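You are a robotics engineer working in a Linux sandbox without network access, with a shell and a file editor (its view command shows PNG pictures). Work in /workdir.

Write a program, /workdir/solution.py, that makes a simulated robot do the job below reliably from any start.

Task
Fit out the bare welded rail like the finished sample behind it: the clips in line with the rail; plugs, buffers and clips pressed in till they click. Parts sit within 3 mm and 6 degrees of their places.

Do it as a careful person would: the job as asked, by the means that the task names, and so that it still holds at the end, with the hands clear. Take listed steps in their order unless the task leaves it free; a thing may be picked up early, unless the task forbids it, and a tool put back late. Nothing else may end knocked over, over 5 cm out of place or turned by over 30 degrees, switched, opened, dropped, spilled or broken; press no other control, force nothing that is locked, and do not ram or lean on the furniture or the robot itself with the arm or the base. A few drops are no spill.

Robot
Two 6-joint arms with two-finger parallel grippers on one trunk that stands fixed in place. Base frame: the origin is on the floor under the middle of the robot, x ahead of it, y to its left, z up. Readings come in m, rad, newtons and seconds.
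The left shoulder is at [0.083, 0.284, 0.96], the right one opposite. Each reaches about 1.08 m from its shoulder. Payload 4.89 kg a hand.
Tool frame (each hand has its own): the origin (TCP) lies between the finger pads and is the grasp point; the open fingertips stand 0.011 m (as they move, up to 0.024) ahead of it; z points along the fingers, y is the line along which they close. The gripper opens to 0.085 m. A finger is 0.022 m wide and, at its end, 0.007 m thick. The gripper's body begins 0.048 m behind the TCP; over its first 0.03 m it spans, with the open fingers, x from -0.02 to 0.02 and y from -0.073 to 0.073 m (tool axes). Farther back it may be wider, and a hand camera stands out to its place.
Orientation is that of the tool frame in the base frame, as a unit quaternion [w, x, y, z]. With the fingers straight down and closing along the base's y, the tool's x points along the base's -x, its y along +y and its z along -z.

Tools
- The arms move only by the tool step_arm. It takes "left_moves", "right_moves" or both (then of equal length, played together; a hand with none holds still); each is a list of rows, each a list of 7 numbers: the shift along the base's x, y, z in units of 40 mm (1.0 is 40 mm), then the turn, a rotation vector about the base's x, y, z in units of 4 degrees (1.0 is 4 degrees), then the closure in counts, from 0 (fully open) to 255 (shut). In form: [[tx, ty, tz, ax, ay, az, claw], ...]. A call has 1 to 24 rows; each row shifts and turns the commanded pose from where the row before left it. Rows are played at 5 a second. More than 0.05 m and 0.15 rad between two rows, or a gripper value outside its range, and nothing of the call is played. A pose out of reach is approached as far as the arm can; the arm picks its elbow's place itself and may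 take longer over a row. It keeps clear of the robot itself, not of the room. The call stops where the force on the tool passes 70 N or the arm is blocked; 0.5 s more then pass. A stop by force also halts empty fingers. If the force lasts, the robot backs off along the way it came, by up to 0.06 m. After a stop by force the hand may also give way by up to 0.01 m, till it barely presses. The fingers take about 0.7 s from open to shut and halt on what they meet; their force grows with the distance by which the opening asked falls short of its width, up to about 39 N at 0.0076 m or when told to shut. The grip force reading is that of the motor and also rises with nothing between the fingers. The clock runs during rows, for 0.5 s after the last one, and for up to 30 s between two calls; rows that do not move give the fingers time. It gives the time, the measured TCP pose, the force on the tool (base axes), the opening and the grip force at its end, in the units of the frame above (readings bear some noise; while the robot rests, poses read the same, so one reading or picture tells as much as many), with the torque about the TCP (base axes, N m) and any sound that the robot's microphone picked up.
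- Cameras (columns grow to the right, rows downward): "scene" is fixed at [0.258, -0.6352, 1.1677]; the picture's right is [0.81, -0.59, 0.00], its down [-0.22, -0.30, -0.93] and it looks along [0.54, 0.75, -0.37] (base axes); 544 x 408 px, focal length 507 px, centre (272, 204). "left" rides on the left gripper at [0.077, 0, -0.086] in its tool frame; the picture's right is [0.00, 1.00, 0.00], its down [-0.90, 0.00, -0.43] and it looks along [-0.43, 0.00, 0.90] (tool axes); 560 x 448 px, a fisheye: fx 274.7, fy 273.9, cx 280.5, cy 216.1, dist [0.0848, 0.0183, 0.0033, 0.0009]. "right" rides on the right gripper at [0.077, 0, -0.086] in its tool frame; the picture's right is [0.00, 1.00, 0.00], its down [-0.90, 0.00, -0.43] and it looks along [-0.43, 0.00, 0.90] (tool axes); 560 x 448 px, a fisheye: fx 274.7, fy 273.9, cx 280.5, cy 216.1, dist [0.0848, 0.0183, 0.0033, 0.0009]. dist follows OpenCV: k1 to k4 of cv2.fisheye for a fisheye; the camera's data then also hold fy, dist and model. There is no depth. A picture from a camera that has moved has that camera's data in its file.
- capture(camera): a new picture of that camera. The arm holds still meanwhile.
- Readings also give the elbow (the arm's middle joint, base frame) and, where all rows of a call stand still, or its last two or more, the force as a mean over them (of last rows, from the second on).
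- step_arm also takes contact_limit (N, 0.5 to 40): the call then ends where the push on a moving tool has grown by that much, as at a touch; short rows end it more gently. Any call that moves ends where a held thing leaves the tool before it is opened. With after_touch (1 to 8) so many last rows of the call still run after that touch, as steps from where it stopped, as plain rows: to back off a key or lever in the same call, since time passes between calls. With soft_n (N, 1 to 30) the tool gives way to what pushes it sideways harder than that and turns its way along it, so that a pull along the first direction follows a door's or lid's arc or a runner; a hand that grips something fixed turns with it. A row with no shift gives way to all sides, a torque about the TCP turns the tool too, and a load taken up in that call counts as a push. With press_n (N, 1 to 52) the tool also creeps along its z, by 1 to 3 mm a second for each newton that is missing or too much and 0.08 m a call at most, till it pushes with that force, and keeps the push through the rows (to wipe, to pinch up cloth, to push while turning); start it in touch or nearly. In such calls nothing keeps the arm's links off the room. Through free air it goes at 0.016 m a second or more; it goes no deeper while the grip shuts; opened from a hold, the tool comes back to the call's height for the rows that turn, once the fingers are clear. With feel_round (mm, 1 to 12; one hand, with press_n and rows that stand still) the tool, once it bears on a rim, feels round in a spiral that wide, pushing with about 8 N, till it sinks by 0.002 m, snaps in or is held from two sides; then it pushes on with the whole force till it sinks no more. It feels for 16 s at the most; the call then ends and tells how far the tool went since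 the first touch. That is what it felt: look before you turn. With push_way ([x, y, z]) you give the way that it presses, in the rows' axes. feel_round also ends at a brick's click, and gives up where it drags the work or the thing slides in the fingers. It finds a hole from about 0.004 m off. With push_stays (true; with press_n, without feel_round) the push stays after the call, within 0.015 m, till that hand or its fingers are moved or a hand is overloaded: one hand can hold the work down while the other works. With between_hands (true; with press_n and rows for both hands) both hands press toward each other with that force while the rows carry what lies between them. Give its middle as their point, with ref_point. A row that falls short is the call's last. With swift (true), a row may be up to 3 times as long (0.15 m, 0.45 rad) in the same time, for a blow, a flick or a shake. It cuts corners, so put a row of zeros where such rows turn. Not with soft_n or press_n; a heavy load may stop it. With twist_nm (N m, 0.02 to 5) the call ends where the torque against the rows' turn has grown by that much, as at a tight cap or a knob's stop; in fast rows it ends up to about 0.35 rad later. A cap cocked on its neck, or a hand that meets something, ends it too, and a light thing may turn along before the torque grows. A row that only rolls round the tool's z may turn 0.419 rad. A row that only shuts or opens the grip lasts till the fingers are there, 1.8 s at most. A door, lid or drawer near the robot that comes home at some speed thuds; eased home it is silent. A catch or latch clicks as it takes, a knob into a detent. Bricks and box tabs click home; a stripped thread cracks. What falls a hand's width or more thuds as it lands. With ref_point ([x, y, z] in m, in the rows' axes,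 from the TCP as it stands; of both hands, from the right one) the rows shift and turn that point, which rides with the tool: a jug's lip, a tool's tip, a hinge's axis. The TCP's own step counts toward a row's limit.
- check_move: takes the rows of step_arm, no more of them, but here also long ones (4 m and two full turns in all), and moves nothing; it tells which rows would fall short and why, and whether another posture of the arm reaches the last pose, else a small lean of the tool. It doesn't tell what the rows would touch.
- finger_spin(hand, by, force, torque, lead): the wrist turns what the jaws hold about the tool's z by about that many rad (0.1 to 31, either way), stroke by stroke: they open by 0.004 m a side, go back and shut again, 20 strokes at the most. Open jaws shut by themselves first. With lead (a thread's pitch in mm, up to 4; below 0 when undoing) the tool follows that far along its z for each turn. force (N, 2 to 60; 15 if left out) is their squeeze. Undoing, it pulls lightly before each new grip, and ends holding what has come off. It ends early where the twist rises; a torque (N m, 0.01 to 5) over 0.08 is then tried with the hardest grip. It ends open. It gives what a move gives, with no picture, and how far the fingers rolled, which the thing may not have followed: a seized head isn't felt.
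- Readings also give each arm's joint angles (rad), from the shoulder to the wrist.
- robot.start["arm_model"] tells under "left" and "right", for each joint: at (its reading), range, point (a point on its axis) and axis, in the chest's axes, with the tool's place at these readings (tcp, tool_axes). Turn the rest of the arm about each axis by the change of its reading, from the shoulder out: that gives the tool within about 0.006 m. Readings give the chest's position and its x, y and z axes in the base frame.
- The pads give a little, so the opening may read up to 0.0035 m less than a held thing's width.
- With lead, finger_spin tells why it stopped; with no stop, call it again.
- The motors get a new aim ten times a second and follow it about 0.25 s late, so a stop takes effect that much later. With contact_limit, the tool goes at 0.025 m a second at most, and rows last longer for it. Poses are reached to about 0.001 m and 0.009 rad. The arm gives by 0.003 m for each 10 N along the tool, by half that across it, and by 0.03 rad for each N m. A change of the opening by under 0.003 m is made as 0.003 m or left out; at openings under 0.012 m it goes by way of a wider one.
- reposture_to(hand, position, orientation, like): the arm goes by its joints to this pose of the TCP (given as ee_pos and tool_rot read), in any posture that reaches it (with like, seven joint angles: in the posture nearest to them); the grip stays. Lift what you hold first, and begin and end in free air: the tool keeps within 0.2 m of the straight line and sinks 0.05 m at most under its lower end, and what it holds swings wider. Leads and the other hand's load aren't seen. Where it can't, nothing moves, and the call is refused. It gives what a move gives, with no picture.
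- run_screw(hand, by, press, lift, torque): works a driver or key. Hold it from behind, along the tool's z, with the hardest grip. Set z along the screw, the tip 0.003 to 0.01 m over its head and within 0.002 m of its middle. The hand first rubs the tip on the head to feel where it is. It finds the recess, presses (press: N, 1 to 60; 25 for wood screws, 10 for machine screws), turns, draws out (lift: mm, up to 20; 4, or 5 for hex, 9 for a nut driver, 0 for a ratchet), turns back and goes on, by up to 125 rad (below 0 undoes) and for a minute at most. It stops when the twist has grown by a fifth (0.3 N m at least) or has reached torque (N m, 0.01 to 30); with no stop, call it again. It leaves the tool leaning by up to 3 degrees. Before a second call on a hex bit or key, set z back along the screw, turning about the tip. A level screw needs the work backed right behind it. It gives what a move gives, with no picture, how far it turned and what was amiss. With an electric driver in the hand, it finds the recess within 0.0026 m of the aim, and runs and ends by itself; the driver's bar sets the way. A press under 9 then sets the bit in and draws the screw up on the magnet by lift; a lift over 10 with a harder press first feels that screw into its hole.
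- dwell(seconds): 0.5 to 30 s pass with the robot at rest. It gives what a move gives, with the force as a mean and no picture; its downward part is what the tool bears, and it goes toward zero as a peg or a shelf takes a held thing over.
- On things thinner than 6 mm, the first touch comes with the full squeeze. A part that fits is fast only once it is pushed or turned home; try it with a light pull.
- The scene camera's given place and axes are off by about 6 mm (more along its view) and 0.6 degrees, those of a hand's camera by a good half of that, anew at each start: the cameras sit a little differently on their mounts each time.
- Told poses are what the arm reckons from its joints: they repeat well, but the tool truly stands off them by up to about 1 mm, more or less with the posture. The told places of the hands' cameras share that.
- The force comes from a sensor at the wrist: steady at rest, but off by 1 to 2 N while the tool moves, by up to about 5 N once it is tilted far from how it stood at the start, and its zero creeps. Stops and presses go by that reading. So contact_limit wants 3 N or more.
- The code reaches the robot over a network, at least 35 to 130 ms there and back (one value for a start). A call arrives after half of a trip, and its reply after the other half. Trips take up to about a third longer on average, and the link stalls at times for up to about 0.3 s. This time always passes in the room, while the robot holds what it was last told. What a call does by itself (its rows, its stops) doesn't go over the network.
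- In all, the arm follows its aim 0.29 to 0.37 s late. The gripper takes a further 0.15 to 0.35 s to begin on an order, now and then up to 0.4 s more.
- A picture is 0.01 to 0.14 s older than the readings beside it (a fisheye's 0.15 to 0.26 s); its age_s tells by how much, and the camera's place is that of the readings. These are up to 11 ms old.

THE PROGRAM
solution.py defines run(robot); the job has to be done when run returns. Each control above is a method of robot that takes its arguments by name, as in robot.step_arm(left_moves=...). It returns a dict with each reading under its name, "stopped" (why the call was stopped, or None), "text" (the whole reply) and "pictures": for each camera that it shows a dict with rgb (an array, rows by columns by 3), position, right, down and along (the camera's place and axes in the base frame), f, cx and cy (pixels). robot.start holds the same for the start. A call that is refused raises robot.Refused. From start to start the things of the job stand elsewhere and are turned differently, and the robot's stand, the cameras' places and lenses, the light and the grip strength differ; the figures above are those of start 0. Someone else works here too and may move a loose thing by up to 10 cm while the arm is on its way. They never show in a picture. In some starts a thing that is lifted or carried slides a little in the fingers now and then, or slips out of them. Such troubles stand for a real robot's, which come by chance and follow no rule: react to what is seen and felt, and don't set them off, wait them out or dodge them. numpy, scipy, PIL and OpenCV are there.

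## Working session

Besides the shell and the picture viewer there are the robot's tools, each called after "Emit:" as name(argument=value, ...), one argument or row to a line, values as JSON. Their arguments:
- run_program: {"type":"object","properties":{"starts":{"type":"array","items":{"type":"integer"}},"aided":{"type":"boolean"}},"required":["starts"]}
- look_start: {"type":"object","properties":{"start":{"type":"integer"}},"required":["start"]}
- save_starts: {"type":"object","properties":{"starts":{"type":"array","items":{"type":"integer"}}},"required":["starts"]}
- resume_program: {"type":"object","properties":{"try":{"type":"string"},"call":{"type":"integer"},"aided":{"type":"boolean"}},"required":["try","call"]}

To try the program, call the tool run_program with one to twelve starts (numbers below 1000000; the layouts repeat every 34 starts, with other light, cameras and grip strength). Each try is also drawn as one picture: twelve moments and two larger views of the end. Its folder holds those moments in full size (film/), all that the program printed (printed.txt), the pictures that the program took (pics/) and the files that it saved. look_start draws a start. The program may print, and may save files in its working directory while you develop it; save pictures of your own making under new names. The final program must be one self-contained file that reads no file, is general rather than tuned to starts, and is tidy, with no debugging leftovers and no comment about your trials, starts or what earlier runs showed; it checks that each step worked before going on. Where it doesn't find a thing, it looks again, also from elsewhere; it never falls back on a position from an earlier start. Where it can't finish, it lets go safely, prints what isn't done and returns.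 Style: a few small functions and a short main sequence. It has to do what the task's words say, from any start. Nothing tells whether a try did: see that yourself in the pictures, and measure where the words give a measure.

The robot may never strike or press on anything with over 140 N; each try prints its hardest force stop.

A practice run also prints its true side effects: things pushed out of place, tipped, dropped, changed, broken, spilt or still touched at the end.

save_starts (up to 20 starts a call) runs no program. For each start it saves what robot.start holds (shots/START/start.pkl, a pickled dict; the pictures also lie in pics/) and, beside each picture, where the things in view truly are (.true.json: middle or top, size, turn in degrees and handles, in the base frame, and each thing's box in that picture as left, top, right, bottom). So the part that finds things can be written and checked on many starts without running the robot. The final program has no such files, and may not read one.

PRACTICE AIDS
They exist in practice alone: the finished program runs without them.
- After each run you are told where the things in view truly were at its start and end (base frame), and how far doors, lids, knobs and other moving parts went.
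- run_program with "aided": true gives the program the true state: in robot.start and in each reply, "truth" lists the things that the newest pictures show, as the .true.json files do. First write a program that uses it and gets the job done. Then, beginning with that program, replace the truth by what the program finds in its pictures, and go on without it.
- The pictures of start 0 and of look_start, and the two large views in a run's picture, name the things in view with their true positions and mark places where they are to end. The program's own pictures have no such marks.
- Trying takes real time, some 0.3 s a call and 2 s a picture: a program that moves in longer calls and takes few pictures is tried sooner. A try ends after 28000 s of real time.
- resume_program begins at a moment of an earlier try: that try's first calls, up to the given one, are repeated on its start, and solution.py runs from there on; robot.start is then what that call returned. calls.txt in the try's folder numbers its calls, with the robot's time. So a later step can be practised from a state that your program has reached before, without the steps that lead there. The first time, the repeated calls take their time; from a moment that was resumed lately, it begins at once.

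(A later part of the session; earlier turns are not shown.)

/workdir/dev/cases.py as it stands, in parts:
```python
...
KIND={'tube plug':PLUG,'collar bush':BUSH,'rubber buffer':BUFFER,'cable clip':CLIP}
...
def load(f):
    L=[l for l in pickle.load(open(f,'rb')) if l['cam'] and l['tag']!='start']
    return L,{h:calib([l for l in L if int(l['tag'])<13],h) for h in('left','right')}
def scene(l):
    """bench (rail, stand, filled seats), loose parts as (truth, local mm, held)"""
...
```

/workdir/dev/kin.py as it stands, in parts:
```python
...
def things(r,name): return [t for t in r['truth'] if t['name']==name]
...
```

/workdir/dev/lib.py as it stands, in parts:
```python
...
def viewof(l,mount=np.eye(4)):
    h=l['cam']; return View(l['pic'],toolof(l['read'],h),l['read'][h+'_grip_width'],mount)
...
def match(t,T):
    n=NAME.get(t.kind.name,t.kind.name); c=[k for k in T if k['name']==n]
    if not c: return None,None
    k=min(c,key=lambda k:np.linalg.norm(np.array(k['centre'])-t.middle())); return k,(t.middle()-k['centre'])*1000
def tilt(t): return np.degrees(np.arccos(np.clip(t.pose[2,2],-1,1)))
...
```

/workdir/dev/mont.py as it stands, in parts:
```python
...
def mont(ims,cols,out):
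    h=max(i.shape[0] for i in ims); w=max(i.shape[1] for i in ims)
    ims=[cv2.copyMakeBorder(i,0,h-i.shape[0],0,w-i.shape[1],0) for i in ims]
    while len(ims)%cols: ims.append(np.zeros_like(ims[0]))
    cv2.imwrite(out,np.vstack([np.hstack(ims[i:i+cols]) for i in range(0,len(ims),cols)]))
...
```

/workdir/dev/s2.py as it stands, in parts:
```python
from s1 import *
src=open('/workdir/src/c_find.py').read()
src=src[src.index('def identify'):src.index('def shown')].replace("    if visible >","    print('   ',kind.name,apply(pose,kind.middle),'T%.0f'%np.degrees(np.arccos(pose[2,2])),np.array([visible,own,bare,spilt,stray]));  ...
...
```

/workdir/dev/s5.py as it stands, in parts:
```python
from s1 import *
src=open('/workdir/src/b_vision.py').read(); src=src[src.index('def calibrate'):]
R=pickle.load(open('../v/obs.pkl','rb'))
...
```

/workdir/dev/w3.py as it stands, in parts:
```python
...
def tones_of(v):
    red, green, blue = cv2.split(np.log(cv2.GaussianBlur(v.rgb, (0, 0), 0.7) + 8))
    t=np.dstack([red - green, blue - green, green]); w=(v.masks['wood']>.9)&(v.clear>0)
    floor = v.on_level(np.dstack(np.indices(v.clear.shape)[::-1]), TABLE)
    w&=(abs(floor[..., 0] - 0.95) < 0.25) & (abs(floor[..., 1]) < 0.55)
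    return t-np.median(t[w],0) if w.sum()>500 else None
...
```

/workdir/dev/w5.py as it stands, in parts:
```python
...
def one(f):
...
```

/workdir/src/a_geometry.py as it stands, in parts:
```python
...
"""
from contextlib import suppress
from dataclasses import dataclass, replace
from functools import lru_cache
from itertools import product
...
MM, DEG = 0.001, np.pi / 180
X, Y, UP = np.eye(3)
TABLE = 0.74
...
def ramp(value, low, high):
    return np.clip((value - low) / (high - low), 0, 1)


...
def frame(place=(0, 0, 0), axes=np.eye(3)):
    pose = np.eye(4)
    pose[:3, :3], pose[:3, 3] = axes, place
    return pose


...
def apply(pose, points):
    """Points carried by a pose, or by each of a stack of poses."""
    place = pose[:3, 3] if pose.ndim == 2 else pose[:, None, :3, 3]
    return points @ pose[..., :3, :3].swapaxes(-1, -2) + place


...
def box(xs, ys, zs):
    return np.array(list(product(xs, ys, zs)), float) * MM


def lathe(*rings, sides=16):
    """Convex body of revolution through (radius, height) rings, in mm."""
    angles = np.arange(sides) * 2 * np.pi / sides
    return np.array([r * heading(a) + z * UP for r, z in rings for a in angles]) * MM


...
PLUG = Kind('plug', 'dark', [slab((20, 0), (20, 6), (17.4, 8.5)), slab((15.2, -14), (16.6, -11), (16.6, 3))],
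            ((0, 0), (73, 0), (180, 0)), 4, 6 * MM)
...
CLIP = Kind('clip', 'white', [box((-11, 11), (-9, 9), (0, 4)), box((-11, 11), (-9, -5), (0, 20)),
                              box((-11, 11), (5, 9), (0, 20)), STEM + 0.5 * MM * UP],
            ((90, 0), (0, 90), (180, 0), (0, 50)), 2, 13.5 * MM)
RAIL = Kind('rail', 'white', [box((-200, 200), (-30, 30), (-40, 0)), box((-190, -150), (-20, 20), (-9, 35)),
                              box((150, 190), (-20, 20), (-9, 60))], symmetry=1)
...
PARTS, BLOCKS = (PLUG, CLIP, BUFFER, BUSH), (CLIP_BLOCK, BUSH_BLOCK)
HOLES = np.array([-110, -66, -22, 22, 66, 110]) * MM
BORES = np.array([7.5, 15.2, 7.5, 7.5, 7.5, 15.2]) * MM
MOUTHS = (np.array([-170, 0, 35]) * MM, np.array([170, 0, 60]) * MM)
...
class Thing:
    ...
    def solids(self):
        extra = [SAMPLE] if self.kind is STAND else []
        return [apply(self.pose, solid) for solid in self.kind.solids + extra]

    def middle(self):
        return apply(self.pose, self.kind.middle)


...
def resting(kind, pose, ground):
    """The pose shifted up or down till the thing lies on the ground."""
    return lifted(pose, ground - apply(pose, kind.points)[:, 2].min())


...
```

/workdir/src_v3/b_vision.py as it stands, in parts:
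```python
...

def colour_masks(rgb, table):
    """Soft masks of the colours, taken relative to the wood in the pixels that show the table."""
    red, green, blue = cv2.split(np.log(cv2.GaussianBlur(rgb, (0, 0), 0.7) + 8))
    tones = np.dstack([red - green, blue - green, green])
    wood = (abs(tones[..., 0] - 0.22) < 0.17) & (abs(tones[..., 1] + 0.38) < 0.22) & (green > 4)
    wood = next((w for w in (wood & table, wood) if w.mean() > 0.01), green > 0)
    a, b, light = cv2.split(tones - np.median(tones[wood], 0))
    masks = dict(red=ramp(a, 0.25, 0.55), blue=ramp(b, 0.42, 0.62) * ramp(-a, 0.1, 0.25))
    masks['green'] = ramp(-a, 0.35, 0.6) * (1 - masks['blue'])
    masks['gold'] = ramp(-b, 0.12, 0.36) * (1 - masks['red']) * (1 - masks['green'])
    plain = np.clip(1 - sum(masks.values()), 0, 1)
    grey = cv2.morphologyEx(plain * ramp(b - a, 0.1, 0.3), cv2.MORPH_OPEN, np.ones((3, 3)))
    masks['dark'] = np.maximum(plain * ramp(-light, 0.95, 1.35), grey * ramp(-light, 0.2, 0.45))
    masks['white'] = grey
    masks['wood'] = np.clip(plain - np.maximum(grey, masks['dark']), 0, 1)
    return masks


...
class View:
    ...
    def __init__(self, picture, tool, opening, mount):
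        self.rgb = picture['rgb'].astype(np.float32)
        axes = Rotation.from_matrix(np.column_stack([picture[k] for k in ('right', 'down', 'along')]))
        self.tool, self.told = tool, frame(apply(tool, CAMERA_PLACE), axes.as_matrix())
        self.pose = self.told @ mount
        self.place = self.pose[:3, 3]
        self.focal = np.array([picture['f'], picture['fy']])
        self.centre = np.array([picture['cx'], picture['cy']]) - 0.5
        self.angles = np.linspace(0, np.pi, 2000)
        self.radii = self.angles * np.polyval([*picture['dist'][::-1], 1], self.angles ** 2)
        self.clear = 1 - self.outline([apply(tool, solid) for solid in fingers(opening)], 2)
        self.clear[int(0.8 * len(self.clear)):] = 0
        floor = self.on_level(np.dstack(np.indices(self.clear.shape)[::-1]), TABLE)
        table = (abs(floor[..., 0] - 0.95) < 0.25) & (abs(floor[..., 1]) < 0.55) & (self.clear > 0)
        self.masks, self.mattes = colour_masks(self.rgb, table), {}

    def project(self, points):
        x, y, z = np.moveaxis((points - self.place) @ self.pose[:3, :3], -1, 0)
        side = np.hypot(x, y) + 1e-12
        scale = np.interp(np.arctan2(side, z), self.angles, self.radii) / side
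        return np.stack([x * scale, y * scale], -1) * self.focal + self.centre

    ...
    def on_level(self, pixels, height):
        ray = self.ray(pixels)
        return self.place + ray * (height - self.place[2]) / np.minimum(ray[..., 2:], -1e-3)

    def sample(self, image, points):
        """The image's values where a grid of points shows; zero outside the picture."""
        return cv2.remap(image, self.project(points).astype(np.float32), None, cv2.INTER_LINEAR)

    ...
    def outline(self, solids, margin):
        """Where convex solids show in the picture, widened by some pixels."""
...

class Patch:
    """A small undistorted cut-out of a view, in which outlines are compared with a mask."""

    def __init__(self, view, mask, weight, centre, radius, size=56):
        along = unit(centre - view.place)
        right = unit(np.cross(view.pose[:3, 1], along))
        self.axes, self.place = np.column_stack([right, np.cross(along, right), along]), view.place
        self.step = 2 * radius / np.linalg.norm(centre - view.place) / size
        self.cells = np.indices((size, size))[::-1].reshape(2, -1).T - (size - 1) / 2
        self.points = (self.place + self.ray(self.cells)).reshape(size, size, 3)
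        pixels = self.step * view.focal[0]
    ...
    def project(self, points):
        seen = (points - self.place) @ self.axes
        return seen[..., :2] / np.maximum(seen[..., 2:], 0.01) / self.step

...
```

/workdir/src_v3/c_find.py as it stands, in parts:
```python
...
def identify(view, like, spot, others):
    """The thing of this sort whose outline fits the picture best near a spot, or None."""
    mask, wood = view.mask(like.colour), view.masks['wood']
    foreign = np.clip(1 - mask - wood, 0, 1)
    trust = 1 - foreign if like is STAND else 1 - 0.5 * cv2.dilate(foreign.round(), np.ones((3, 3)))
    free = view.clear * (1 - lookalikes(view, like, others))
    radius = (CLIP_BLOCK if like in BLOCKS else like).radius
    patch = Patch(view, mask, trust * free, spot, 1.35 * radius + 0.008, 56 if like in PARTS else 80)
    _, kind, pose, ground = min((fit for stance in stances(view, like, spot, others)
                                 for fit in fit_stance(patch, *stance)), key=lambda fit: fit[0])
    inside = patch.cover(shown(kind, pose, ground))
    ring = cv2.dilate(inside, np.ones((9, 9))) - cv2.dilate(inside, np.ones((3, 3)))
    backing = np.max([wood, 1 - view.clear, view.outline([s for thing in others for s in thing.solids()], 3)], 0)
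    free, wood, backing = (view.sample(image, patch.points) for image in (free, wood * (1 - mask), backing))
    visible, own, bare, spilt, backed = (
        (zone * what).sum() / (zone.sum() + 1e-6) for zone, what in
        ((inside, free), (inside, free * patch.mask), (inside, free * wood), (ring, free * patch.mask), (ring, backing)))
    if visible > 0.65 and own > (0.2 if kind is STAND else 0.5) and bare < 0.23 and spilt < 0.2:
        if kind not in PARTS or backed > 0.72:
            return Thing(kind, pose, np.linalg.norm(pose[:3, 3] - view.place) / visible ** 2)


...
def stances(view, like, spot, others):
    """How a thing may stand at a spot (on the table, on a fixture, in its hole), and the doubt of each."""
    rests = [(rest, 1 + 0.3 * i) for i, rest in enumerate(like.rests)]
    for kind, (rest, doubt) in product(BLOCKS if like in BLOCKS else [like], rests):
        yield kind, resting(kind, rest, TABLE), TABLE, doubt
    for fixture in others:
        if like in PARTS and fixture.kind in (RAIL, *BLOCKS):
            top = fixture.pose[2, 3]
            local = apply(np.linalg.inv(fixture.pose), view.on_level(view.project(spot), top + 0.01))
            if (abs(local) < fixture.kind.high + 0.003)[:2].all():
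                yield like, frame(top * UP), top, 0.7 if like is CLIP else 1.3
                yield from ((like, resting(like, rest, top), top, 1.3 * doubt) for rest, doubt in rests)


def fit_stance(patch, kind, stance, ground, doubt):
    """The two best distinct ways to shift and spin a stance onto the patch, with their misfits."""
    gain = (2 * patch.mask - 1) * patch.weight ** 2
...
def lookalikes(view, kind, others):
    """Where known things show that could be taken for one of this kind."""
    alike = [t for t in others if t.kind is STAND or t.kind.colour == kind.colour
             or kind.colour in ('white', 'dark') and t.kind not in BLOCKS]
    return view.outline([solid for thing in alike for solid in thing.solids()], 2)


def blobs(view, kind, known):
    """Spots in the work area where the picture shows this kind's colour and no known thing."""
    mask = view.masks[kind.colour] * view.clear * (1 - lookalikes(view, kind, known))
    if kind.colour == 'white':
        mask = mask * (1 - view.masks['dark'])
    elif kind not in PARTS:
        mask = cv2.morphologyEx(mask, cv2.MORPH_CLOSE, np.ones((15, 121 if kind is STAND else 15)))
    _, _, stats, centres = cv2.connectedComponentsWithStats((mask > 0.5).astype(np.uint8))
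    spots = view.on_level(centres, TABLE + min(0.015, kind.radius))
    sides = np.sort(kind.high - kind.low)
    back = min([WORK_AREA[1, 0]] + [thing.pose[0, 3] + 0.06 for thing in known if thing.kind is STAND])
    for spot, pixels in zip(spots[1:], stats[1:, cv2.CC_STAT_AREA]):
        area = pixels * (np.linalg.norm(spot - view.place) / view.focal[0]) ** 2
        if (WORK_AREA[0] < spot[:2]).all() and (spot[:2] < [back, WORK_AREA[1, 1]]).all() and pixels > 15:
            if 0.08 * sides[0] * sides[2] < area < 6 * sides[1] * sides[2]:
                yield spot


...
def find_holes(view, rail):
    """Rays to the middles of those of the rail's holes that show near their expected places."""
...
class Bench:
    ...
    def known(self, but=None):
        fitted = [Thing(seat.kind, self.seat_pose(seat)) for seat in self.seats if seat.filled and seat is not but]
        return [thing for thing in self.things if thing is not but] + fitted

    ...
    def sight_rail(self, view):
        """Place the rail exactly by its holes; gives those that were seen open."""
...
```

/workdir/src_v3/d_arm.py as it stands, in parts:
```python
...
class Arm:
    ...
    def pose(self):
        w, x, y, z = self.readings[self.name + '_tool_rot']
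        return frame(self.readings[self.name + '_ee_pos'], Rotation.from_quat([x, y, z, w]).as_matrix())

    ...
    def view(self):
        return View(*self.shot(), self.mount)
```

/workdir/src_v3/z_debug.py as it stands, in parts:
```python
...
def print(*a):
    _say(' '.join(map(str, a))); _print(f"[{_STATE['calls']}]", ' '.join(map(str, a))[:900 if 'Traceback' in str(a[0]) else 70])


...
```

View /workdir/v/a.png

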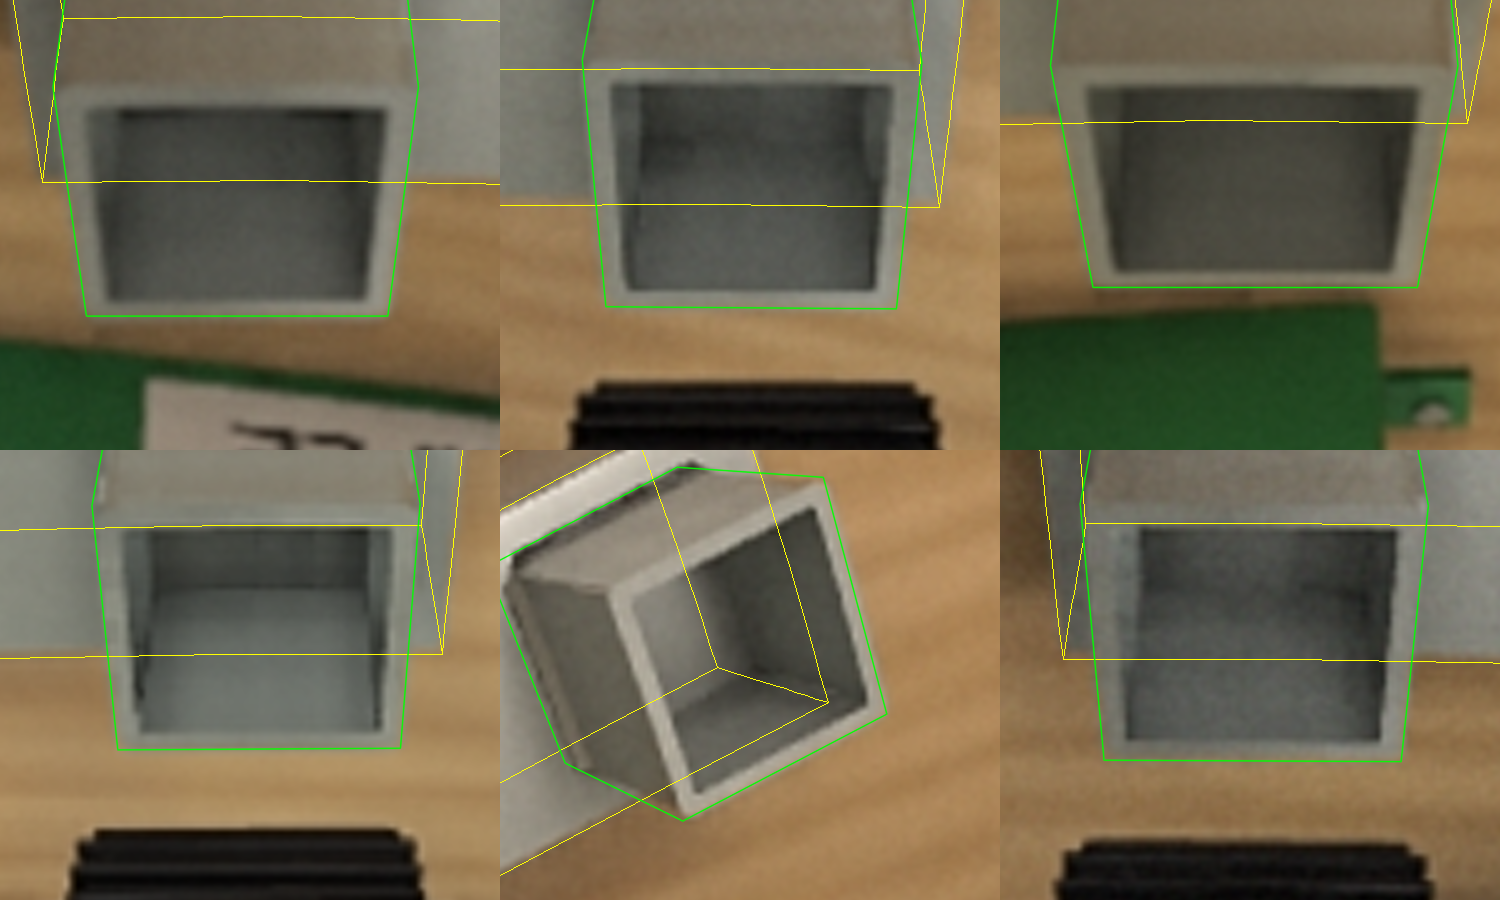

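```bash
cd /workdir; python3 - <<'EOF'
import re
p='src/b_vision.py'; s=open(p).read()
s=s.replace('''def colour_masks(rgb, table):
    """Soft masks of the colours, taken relative to the wood in the pixels that show the table."""
    red, green, blue = cv2.split(np.log(cv2.GaussianBlur(rgb, (0, 0), 0.7) + 8))
    tones = np.dstack([red - green, blue - green, green])
    wood = (abs(tones[..., 0] - 0.22) < 0.17) & (abs(tones[..., 1] + 0.38) < 0.22) & (green > 4)
    wood = next((w for w in (wood & table, wood) if w.mean() > 0.01), green > 0)
    a, b, light = cv2.split(tones - np.median(tones[wood], 0))
''','''def tones_of(rgb, table):
    """Redness, blueness and lightness, relative to the wood in the pixels that show the table."""
    red, green, blue = cv2.split(np.log(cv2.GaussianBlur(rgb, (0, 0), 0.7) + 8))
    tones = np.dstack([red - green, blue - green, green])
    wood = (abs(tones[..., 0] - 0.22) < 0.17) & (abs(tones[..., 1] + 0.38) < 0.22) & (green > 4)
    wood = next((w for w in (wood & table, wood) if w.mean() > 0.01), green > 0)
    return tones - np.median(tones[wood], 0)


def colour_masks(tones):
    a, b, light = cv2.split(tones)
''')
s=s.replace('''        floor = self.on_level(np.dstack(np.indices(self.clear.shape)[::-1]), TABLE)
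        table = (abs(floor[..., 0] - 0.95) < 0.25) & (abs(floor[..., 1]) < 0.55) & (self.clear > 0)
        self.masks, self.mattes = colour_masks(self.rgb, table), {}
''','''        self.pixels = np.dstack(np.indices(self.clear.shape)[::-1])
        floor = self.on_level(self.pixels, TABLE)
        table = (abs(floor[..., 0] - 0.95) < 0.25) & (abs(floor[..., 1]) < 0.55) & (self.clear > 0)
        self.tones = tones_of(self.rgb, table)
        self.masks, self.mattes = colour_masks(self.tones), {}
''')
open(p,'w').write(s)
EOF
cd dev; export OMP_NUM_THREADS=1 OPENBLAS_NUM_THREADS=1; python3 w5.py; cat > w6.py <<'EOF'
from cases import *
R=pickle.load(open('/tmp/onrail.pkl','rb'))
def oddness(view,rail,others):
    holes=view.outline([apply(rail.pose,lathe((bore/MM/2+1,0),(1,-1))+x*X) for x,bore in zip(HOLES,BORES)],1)
    body,uprights=view.outline(rail.solids()[:1],2),view.outline(rail.solids()[1:],3)
    plain=body*view.clear*(1-np.max([holes,uprights,view.outline([s for t in others for s in t.solids()],3),view.masks['red'],view.masks['gold'],view.tones[...,2]<-.7],0))
    points=view.on_level(view.pixels,rail.pose[2,3]); stack=np.dstack([view.tones*plain[...,None],plain]).astype(np.float32)
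    total=sum(view.sample(stack,points+s*MM*rail.pose[:3,0])*(32/s)**2 for s in(-70,-50,-32,32,50,70))
    return (view.tones-total[...,:3]/(total[...,3:]+1e-6))*(plain*(total[...,3]>.05))[...,None]
ims=[]; C=[(r,k) for r in R for k,p in r['hits'] if 'clip' in k['name']]
pick=[]
for run in('68','74','82','90','99','37'):
    c=[x for x in C if x[0]['run'].endswith(run)]; n={'99':6,'82':4,'74':3,'68':2}.get(run,1); pick+=c[::max(1,len(c)//n)][:n]
for r,k in pick[:16]:
    b,_=scene(r['l']); v=viewof(r['l'],r['mount']); rail=b.one(RAIL); o=oddness(v,rail,[t for t in b.known() if t is not rail]); x,y=v.project(np.array(k['centre'])).astype(int)
    crop=lambda im:cv2.resize(cv2.copyMakeBorder(np.clip(im,0,255).astype(np.uint8),50,50,50,50,0)[y+10:y+90,x+10:x+90],None,fx=2.5,fy=2.5,interpolation=cv2.INTER_CUBIC)
    g=lambda a:np.dstack([a]*3)
    ims+=[crop(v.rgb[...,::-1]),crop(g(128+o[...,0]*1000)),crop(g(128+o[...,1]*1000)),crop(g(128+o[...,2]*250))]
mont(ims,8,'../v/a.png')
EOF
python3 w6.py
```

```text
606 445
Counter({('017_start99', 'cable clip', 'deck'): 58, ('017_start68', 'tube plug', 'deck'): 29, ('017_start82', 'cable clip', 'deck'): 17, ('017_start70', 'tube plug', 'deck'): 16, ('017_start78', 'tube plug', 'up'): 10, ('017_start99', 'tube plug', 'up'): 10, ('017_start95', 'tube plug', 'up'): 9, ('017_start68', 'cable clip', 'table'): 8, ('017_start74', 'cable clip', 'deck'): 6, ('017_start93', 'tube plug', 'up'): 4, ('013_start37', 'cable clip', 'table'): 3, ('017_start90', 'cable clip', 'table'): 2})
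```

View /workdir/v/a.png

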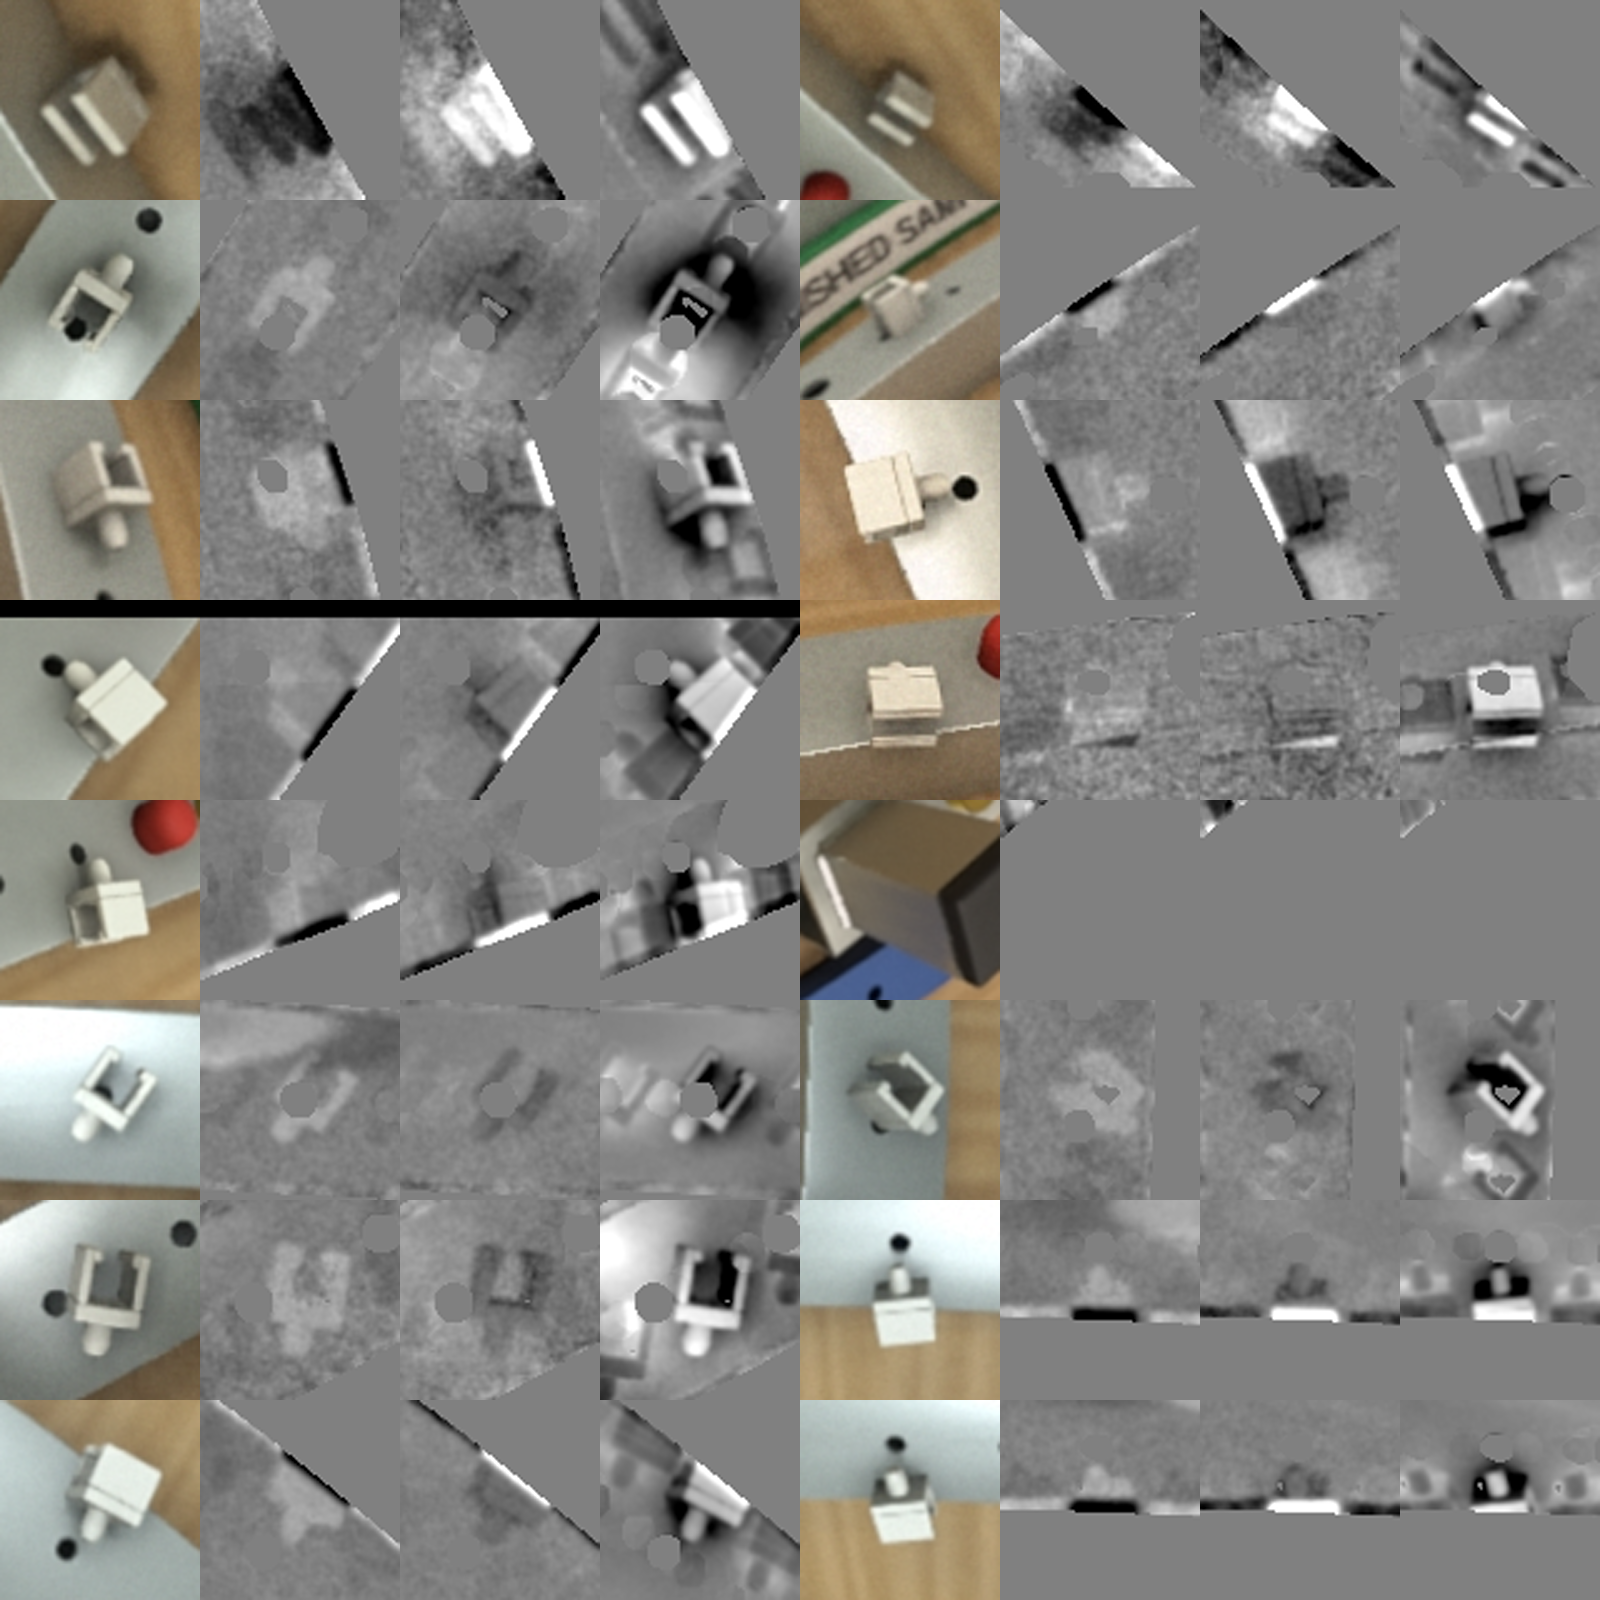

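```bash
cd /workdir/dev; export OMP_NUM_THREADS=1 OPENBLAS_NUM_THREADS=1; cat > w6.py <<'EOF'
from cases import *
R=pickle.load(open('/tmp/onrail.pkl','rb'))
def oddness(view,rail,others):
    holes=[apply(rail.pose,lathe((bore/MM/2+2,0),(1,-1))+x*X) for x,bore in zip(HOLES,BORES)]
    plain=view.outline(rail.solids()[:1],4)*view.clear*(1-view.outline(holes+rail.solids()[1:]+[s for t in others for s in t.solids()],3))
    grid=apply(rail.pose,np.dstack([*np.mgrid[-100:101,-150:151][::-1]*MM,np.zeros((201,301))]))
    tones=cv2.GaussianBlur(view.sample(view.tones,grid),(0,0),.7); ok=cv2.erode(view.sample(plain,grid),np.ones((3,5)))>.99
    d=cv2.Sobel(tones,-1,1,0)/8; d[...,2]-=cv2.blur(d[...,2],(15,1))
    e=np.linalg.norm(d*[2,2,1],axis=2)*ok
    thr=.012+2.5*np.median(e[ok]); m=(e>thr).astype(np.float32)
    m=cv2.morphologyEx(m,cv2.MORPH_CLOSE,np.ones((1,21))); m=cv2.morphologyEx(m,cv2.MORPH_CLOSE,np.ones((5,5))); m=cv2.morphologyEx(m,cv2.MORPH_OPEN,np.ones((5,5)))
    loc=(apply(np.linalg.inv(rail.pose),view.on_level(view.pixels,rail.pose[2,3]))[...,:2]/MM+[150,100]).astype(np.float32)
    return cv2.remap(e/thr,loc,None,1),cv2.remap(m,loc,None,1),plain
ims=[]; C=[(r,k) for r in R for k,p in r['hits'] if 'clip' in k['name']]
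pick=[]
for run in('68','74','82','90','99','37'):
    c=[x for x in C if x[0]['run'].endswith(run)]; n={'99':8,'82':5,'74':4,'68':3}.get(run,2); pick+=c[::max(1,len(c)//n)][:n]
for r,k in pick[:24]:
    b,_=scene(r['l']); v=viewof(r['l'],r['mount']); rail=b.one(RAIL); b.sight_rail(v); e,m,plain=oddness(v,rail,[t for t in b.known() if t is not rail]); x,y=v.project(np.array(k['centre'])).astype(int)
    crop=lambda im:cv2.resize(cv2.copyMakeBorder(np.clip(im,0,255).astype(np.uint8),50,50,50,50,0)[y+10:y+90,x+10:x+90],None,fx=2.2,fy=2.2,interpolation=cv2.INTER_CUBIC)
    g=lambda a:np.dstack([a]*3)
    ims+=[crop(v.rgb[...,::-1]),crop(g(e*100)),crop(np.dstack([m*255,m*255,(1-plain)*150]))]
mont(ims,9,'../v/a.png')
EOF
python3 w6.py
```

```text
(no output)
```

View /workdir/v/a.png

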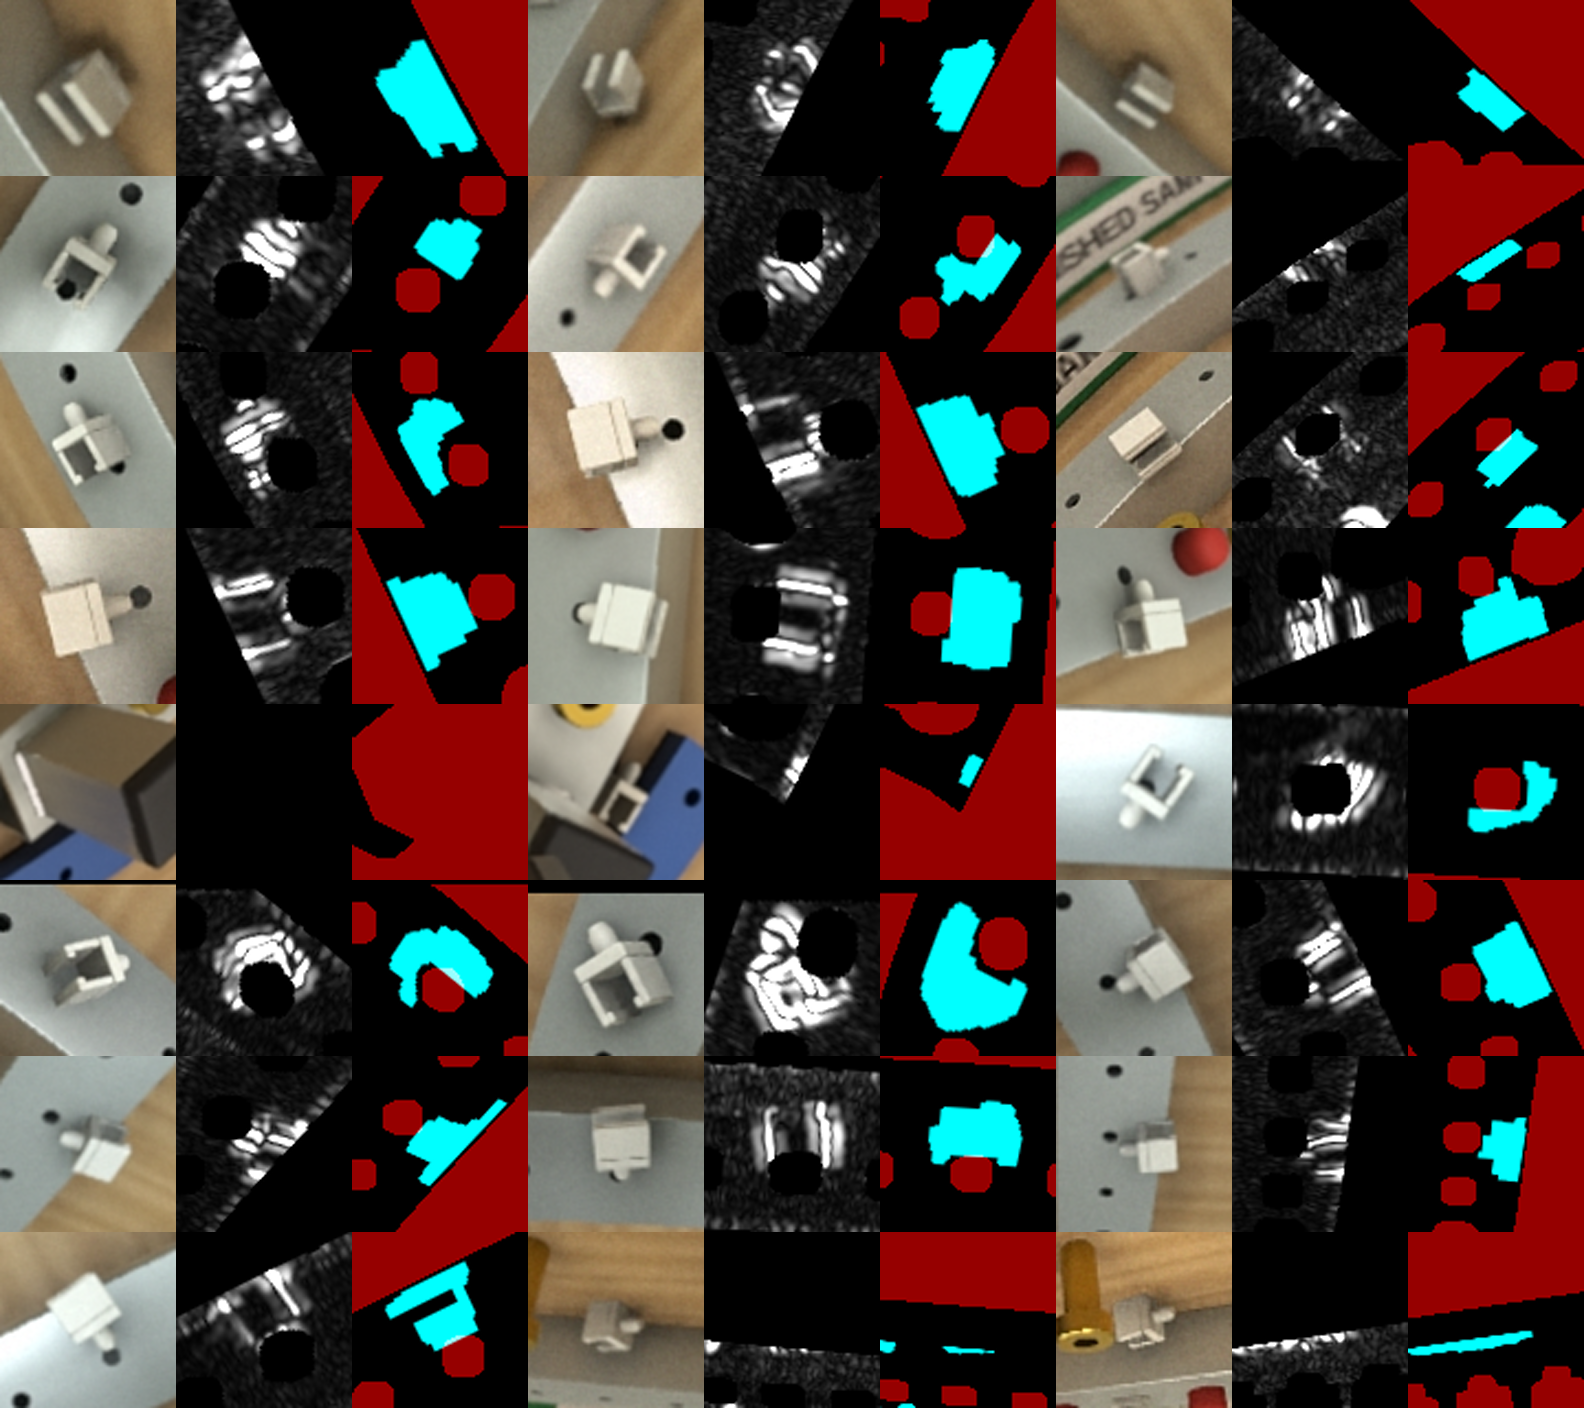

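```bash
cd /workdir; python3 - <<'EOF'
p='src/a_geometry.py'; s=open(p).read()
s=s.replace("from contextlib import suppress\n","from contextlib import suppress\nfrom copy import copy\n")
open(p,'w').write(s)
p='src/b_vision.py'; s=open(p).read()
s=s.replace("self.masks, self.mattes = colour_masks(self.tones), {}","self.masks, self.mattes, self.backdrop = colour_masks(self.tones), {}, None")
s=s.replace('''

class Patch:''','''

def uneven(view, rail, plain):
    """Where something breaks the rail's sameness along its length, looking only at the plain pixels."""
    grid = apply(rail, np.dstack([*np.mgrid[-100:101, -150:151][::-1] * MM, np.zeros((201, 301))]))
    usable = cv2.erode(view.sample(plain, grid), np.ones((3, 5))) > 0.99
    slope = cv2.Sobel(cv2.GaussianBlur(view.sample(view.tones, grid), (0, 0), 0.7), -1, 1, 0) / 8
    slope[..., 2] -= cv2.blur(slope[..., 2], (15, 1))
    edges = np.linalg.norm(slope * [2, 2, 1], axis=2) * usable
    found = (edges > 0.012 + 2.5 * np.median(np.append(edges[usable], 0))).astype(np.float32)
    for step, size in ((cv2.MORPH_CLOSE, (1, 21)), (cv2.MORPH_CLOSE, (5, 5)), (cv2.MORPH_OPEN, (5, 5))):
        found = cv2.morphologyEx(found, step, np.ones(size))
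    cells = apply(np.linalg.inv(rail), view.on_level(view.pixels, rail[2, 3]))[..., :2] / MM + [150, 100]
    return cv2.remap(found, cells.astype(np.float32), None, cv2.INTER_LINEAR)


def against_rail(view, rail, others):
    """The view with masks that tell plugs and clips from the rail behind them."""
    def outline(solids, margin):
        return view.outline([apply(rail.pose, solid) for solid in solids], margin)

    whole, uprights = outline(RAIL.solids, 2), outline(RAIL.solids[1:], 3)
    top = np.maximum(uprights, outline([box((-200, 200), (-30, 30), (-1, 0))], 0))
    ends = outline([box((x, x + 1), (-30, 30), (-40, 0)) for x in (-200, 199)], 2) * (1 - top)
    dark = ramp(-view.tones[..., 2], 0.4, 0.65) * (1 - ends)
    holes = outline([lathe((BORES[i] / MM / 2 + 1, 0), (0, 0)) + HOLES[i] * X for i in find_holes(view, rail.pose)], 2)
    taken = view.outline([solid for thing in others if thing is not rail for solid in thing.solids()], 3)
    plain = outline(RAIL.solids[:1], 4) * view.clear * (1 - np.max([uprights, holes, taken], 0))
    view = copy(view)
    view.masks, view.mattes, view.backdrop = dict(view.masks), {}, rail
    view.masks['dark'] = np.where(whole, dark * (1 - holes), view.masks['dark'])
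    view.masks['white'] = np.where(whole, uneven(view, rail.pose, plain), view.masks['white'])
    view.mattes['white'] = view.masks['white']
    return view


class Patch:''')
open(p,'w').write(s)
p='src/c_find.py'; s=open(p).read()
s=s.replace('''                yield from ((like, resting(like, rest, top), top, 1.3 * doubt) for rest, doubt in rests)
''','''                yield from ((like, resting(like, rest, top), top, 1.3 * doubt) for rest, doubt in rests)
    for mouth in apply(view.backdrop.pose, np.array(MOUTHS)) if view.backdrop and like is PLUG else ():
        if np.linalg.norm(view.on_level(view.project(spot), mouth[2] + 0.01) - mouth) < 0.03:
            yield from ((like, frame((mouth[2] + proud) * UP), mouth[2], 0.4) for proud in (7 * MM, 14 * MM))
''')
s=s.replace('''for thing in alike for solid in thing.solids()], 2)''','''for thing in alike if thing is not view.backdrop for solid in thing.solids()], 2)''')
s=s.replace('''    if kind.colour == 'white':
        mask = mask * (1 - view.masks['dark'])
    elif kind not in PARTS:''','''    if view.backdrop:
        mask = cv2.morphologyEx(mask, cv2.MORPH_OPEN, np.ones((7, 7)))
    elif kind.colour == 'white':
        mask = mask * (1 - view.masks['dark'])
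    elif kind not in PARTS:''')
s=s.replace('''    if visible > 0.65 and own''','''    view.scores = visible, own, bare, spilt, backed  #D
    if visible > 0.65 and own''')
open(p,'w').write(s)
EOF
cd dev; cat > w7.py <<'EOF'
from cases import *
from multiprocessing import Pool
R=pickle.load(open('/tmp/onrail.pkl','rb'))
def one(i):
    r=R[i]; b,loose=scene(r['l']); v=viewof(r['l'],r['mount']); rail=b.one(RAIL); filled=[s.filled for s in b.seats]; b.sight_rail(v)
    for s,f in zip(b.seats,filled): s.filled=f
    for k,p,h in loose:
        if k['name'] in('collar bush','rubber buffer'):
            t=identify(v,KIND[k['name']],np.array(k['centre']),b.known())
            if t: b.things.append(t)
    z=v.outline(rail.solids(),2); out=[]
    for kind in(PLUG,CLIP):
        w=against_rail(v,rail,b.known())
        for spot in blobs(w,kind,b.known()):
            u=v.project(spot).round().astype(int)
            if not z[max(0,u[1]-12):u[1]+12,max(0,u[0]-12):u[0]+12].any(): continue
            t=identify(w,kind,spot,b.known())
            if t:
                k,e=match(t,r['l']['truth']); b.things.append(t)
                out.append(dict(kind=kind.name,err=e if k else np.full(3,999.),tilt=tilt(t),k=k,scores=np.array(w.scores),pose=t.pose,dist=np.linalg.norm(t.middle()-v.place)))
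    return out
if __name__=='__main__':
    idx=[i for i,r in enumerate(R) if r['hits'] or i%int(sys.argv[1])==0]
    with Pool(2) as p: O=dict(zip(idx,p.map(one,idx,4)))
    pickle.dump(O,open('/tmp/onrail_out.pkl','wb'))
    G={}
    for i,o in O.items():
        for k,p in R[i]['hits']:
            f=[x for x in o if x['k']==k and np.linalg.norm(x['err'])<25]
            G.setdefault((R[i]['run'],k['name'],'deck' if 0<p[2]<25 else 'up' if p[2]>25 else 'table'),[]).append(f[0] if f else None)
    for g,f in G.items():
        ok=[x for x in f if x]; print(g,len(ok),'/',len(f),'errxy',np.sort([np.hypot(*x['err'][:2]) for x in ok]).round().astype(int),'z',np.unique([round(x['err'][2]) for x in ok]),'own',ok and np.percentile([x['scores'][1] for x in ok],[0,20,50]))
    F=[(R[i]['run'],R[i]['l']['tag'],x['kind'],x['scores'].round(2),round(x['dist'],2),(x['pose'][2,3]*1000).round()) for i,o in O.items() for x in o if np.linalg.norm(x['err'])>=25]
    print('false',len(F),'of',len(O)); [print(f) for f in F[:40]]
EOF
export OMP_NUM_THREADS=1 OPENBLAS_NUM_THREADS=1; time python3 w7.py 3
```

```text
Still running in the background as job /tmp/bash_jobs.1000/d416a77929fc (pid 5924).
```

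```bash
cat /tmp/bash_jobs.1000/d416a77929fc/stdout /tmp/bash_jobs.1000/d416a77929fc/stderr | cut -c1-260
```

```text
('013_start37', 'cable clip', 'table') 1 / 3 errxy [12] z [-2] own [0.78 0.78 0.78]
('017_start68', 'tube plug', 'deck') 27 / 29 errxy [0 0 0 0 0 0 1 1 1 1 1 1 1 1 1 1 1 1 1 1 1 2 2 2 3 6 8] z [-15 -14  -1   0] own [0.67 0.89 0.93]
('017_start68', 'cable clip', 'table') 2 / 8 errxy [11 11] z [-6] own [0.94 0.94 0.94]
('017_start70', 'tube plug', 'deck') 14 / 16 errxy [0 1 1 1 1 1 1 1 1 2 2 2 2 3] z [-5  0] own [0.66 0.78 0.89]
('017_start74', 'cable clip', 'deck') 1 / 6 errxy [5] z [-6] own [0.81 0.81 0.81]
('017_start78', 'tube plug', 'up') 5 / 10 errxy [1 2 3 3 3] z [-2 -1  4] own [0.9  0.9  0.92]
('017_start82', 'cable clip', 'deck') 4 / 17 errxy [ 5  6  7 12] z [-4 -3  0] own [0.7  0.82 0.9 ]
('017_start90', 'cable clip', 'table') 0 / 2 errxy [] z [] own []
('017_start93', 'tube plug', 'up') 3 / 4 errxy [1 2 3] z [0 2] own [0.76 0.84 0.96]
('017_start95', 'tube plug', 'up') 8 / 9 errxy [2 2 2 2 2 3 4 5] z [-2 -1  0  5] own [0.56 0.79 0.93]
('017_start99', 'tube plug', 'up') 0 / 10 errxy [] z [] own []
('017_start99', 'cable clip', 'deck') 7 / 58 errxy [ 1  2  3  3  4  7 12] z [-6 -4 -3  0] own [0.66 0.81 0.92]
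false 60 of 310
('012_start0', '6', 'plug', array([1.  , 0.7 , 0.02, 0.03, 1.  ]), np.float64(0.52), np.float64(754.0))
('012_start0', '172', 'clip', array([1.  , 0.52, 0.04, 0.01, 1.  ]), np.float64(0.27), np.float64(780.0))
('012_start12', '16', 'plug', array([1.  , 0.75, 0.02, 0.  , 1.  ]), np.float64(0.41), np.float64(754.0))
('012_start12', '16', 'plug', array([1.  , 0.79, 0.  , 0.06, 1.  ]), np.float64(0.37), np.float64(754.0))
('012_start23', '16', 'plug', array([1.  , 0.72, 0.02, 0.  , 1.  ]), np.float64(0.41), np.float64(754.0))
('012_start23', '16', 'plug', array([1.  , 0.81, 0.  , 0.08, 1.  ]), np.float64(0.37), np.float64(754.0))
('012_start5', '260', 'clip', array([0.96, 0.72, 0.03, 0.19, 0.9 ]), np.float64(0.23), np.float64(780.0))
('012_start8', '4', 'plug', array([1.  , 0.61, 0.03, 0.01, 1.  ]), np.float64(0.67), np.float64(754.0))
('013_start37', '216', 'plug', array([1.  , 0.68, 0.01, 0.01, 1.  ]), np.float64(0.39), np.float64(754.0))
('013_start43', '274', 'clip', array([1.  , 0.53, 0.  , 0.01, 1.  ]), np.float64(0.21), np.float64(751.0))
('013_start45', '6', 'plug', array([1.  , 0.57, 0.04, 0.01, 1.  ]), np.float64(0.65), np.float64(754.0))
('013_start48', '14', 'plug', array([1.  , 0.85, 0.  , 0.19, 1.  ]), np.float64(0.34), np.float64(754.0))
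('013_start48', '14', 'plug', array([1.  , 0.66, 0.02, 0.  , 1.  ]), np.float64(0.46), np.float64(754.0))
('017_start68', '6', 'plug', array([1.  , 0.58, 0.02, 0.01, 1.  ]), np.float64(0.52), np.float64(754.0))
('017_start68', '65', 'plug', array([1.  , 0.6 , 0.01, 0.03, 1.  ]), np.float64(0.21), np.float64(754.0))
('017_start68', '432', 'plug', array([1.  , 0.56, 0.  , 0.12, 0.89]), np.float64(0.35), np.float64(754.0))
('017_start68', '466', 'plug', array([1.  , 0.52, 0.02, 0.  , 0.83]), np.float64(0.4), np.float64(754.0))
('017_start68', '470', 'plug', array([0.91, 0.66, 0.  , 0.01, 1.  ]), np.float64(0.3), np.float64(759.0))
('017_start68', '525', 'plug', array([1.  , 0.53, 0.  , 0.09, 1.  ]), np.float64(0.24), np.float64(754.0))
('017_start68', '525', 'clip', array([0.93, 0.81, 0.  , 0.14, 1.  ]), np.float64(0.2), np.float64(780.0))
('017_start70', '4', 'plug', array([1.  , 0.53, 0.04, 0.  , 1.  ]), np.float64(0.66), np.float64(754.0))
('017_start70', '15', 'plug', array([1.  , 0.7 , 0.  , 0.01, 1.  ]), np.float64(0.44), np.float64(754.0))
('017_start70', '71', 'clip', array([0.85, 0.59, 0.  , 0.09, 1.  ]), np.float64(0.28), np.float64(780.0))
('017_start70', '559', 'plug', array([1.  , 0.7 , 0.  , 0.02, 1.  ]), np.float64(0.3), np.float64(759.0))
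('017_start70', '595', 'plug', array([1.  , 0.59, 0.  , 0.01, 1.  ]), np.float64(0.28), np.float64(759.0))
('017_start74', '59', 'plug', array([1.  , 0.93, 0.  , 0.1 , 1.  ]), np.float64(0.31), np.float64(780.0))
('017_start78', '14', 'plug', array([1.  , 0.51, 0.01, 0.  , 1.  ]), np.float64(0.36), np.float64(754.0))
('017_start78', '14', 'plug', array([1.  , 0.83, 0.  , 0.03, 1.  ]), np.float64(0.43), np.float64(754.0))
('017_start78', '330', 'clip', array([1.  , 0.78, 0.01, 0.03, 1.  ]), np.float64(0.23), np.float64(780.0))
('017_start81', '14', 'plug', array([1.  , 0.5 , 0.04, 0.08, 1.  ]), np.float64(0.32), np.float64(823.0))
('017_start81', '66', 'plug', array([1.  , 0.54, 0.  , 0.03, 1.  ]), np.float64(0.26), np.float64(759.0))
('017_start82', '189', 'clip', array([1.  , 0.65, 0.04, 0.04, 1.  ]), np.float64(0.38), np.float64(749.0))
('017_start82', '203', 'clip', array([0.99, 0.71, 0.01, 0.02, 0.84]), np.float64(0.33), np.float64(749.0))
('017_start83', '4', 'plug', array([1.  , 0.56, 0.04, 0.  , 1.  ]), np.float64(0.62), np.float64(754.0))
('017_start83', '15', 'plug', array([1.  , 0.62, 0.02, 0.  , 0.94]), np.float64(0.38), np.float64(754.0))
('017_start83', '15', 'plug', array([1.  , 0.68, 0.  , 0.01, 1.  ]), np.float64(0.4), np.float64(754.0))
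('017_start83', '143', 'plug', array([1.  , 0.84, 0.  , 0.02, 1.  ]), np.float64(0.23), np.float64(780.0))
('017_start83', '381', 'clip', array([0.91, 0.64, 0.04, 0.15, 0.85]), np.float64(0.23), np.float64(780.0))
('017_start86', '15', 'plug', array([1.  , 0.86, 0.  , 0.03, 1.  ]), np.float64(0.38), np.float64(754.0))
('017_start90', '15', 'plug', array([1.  , 0.84, 0.  , 0.03, 1.  ]), np.float64(0.39), np.float64(754.0))

real	12m14.597s
user	23m15.211s
sys	0m34.751s
```

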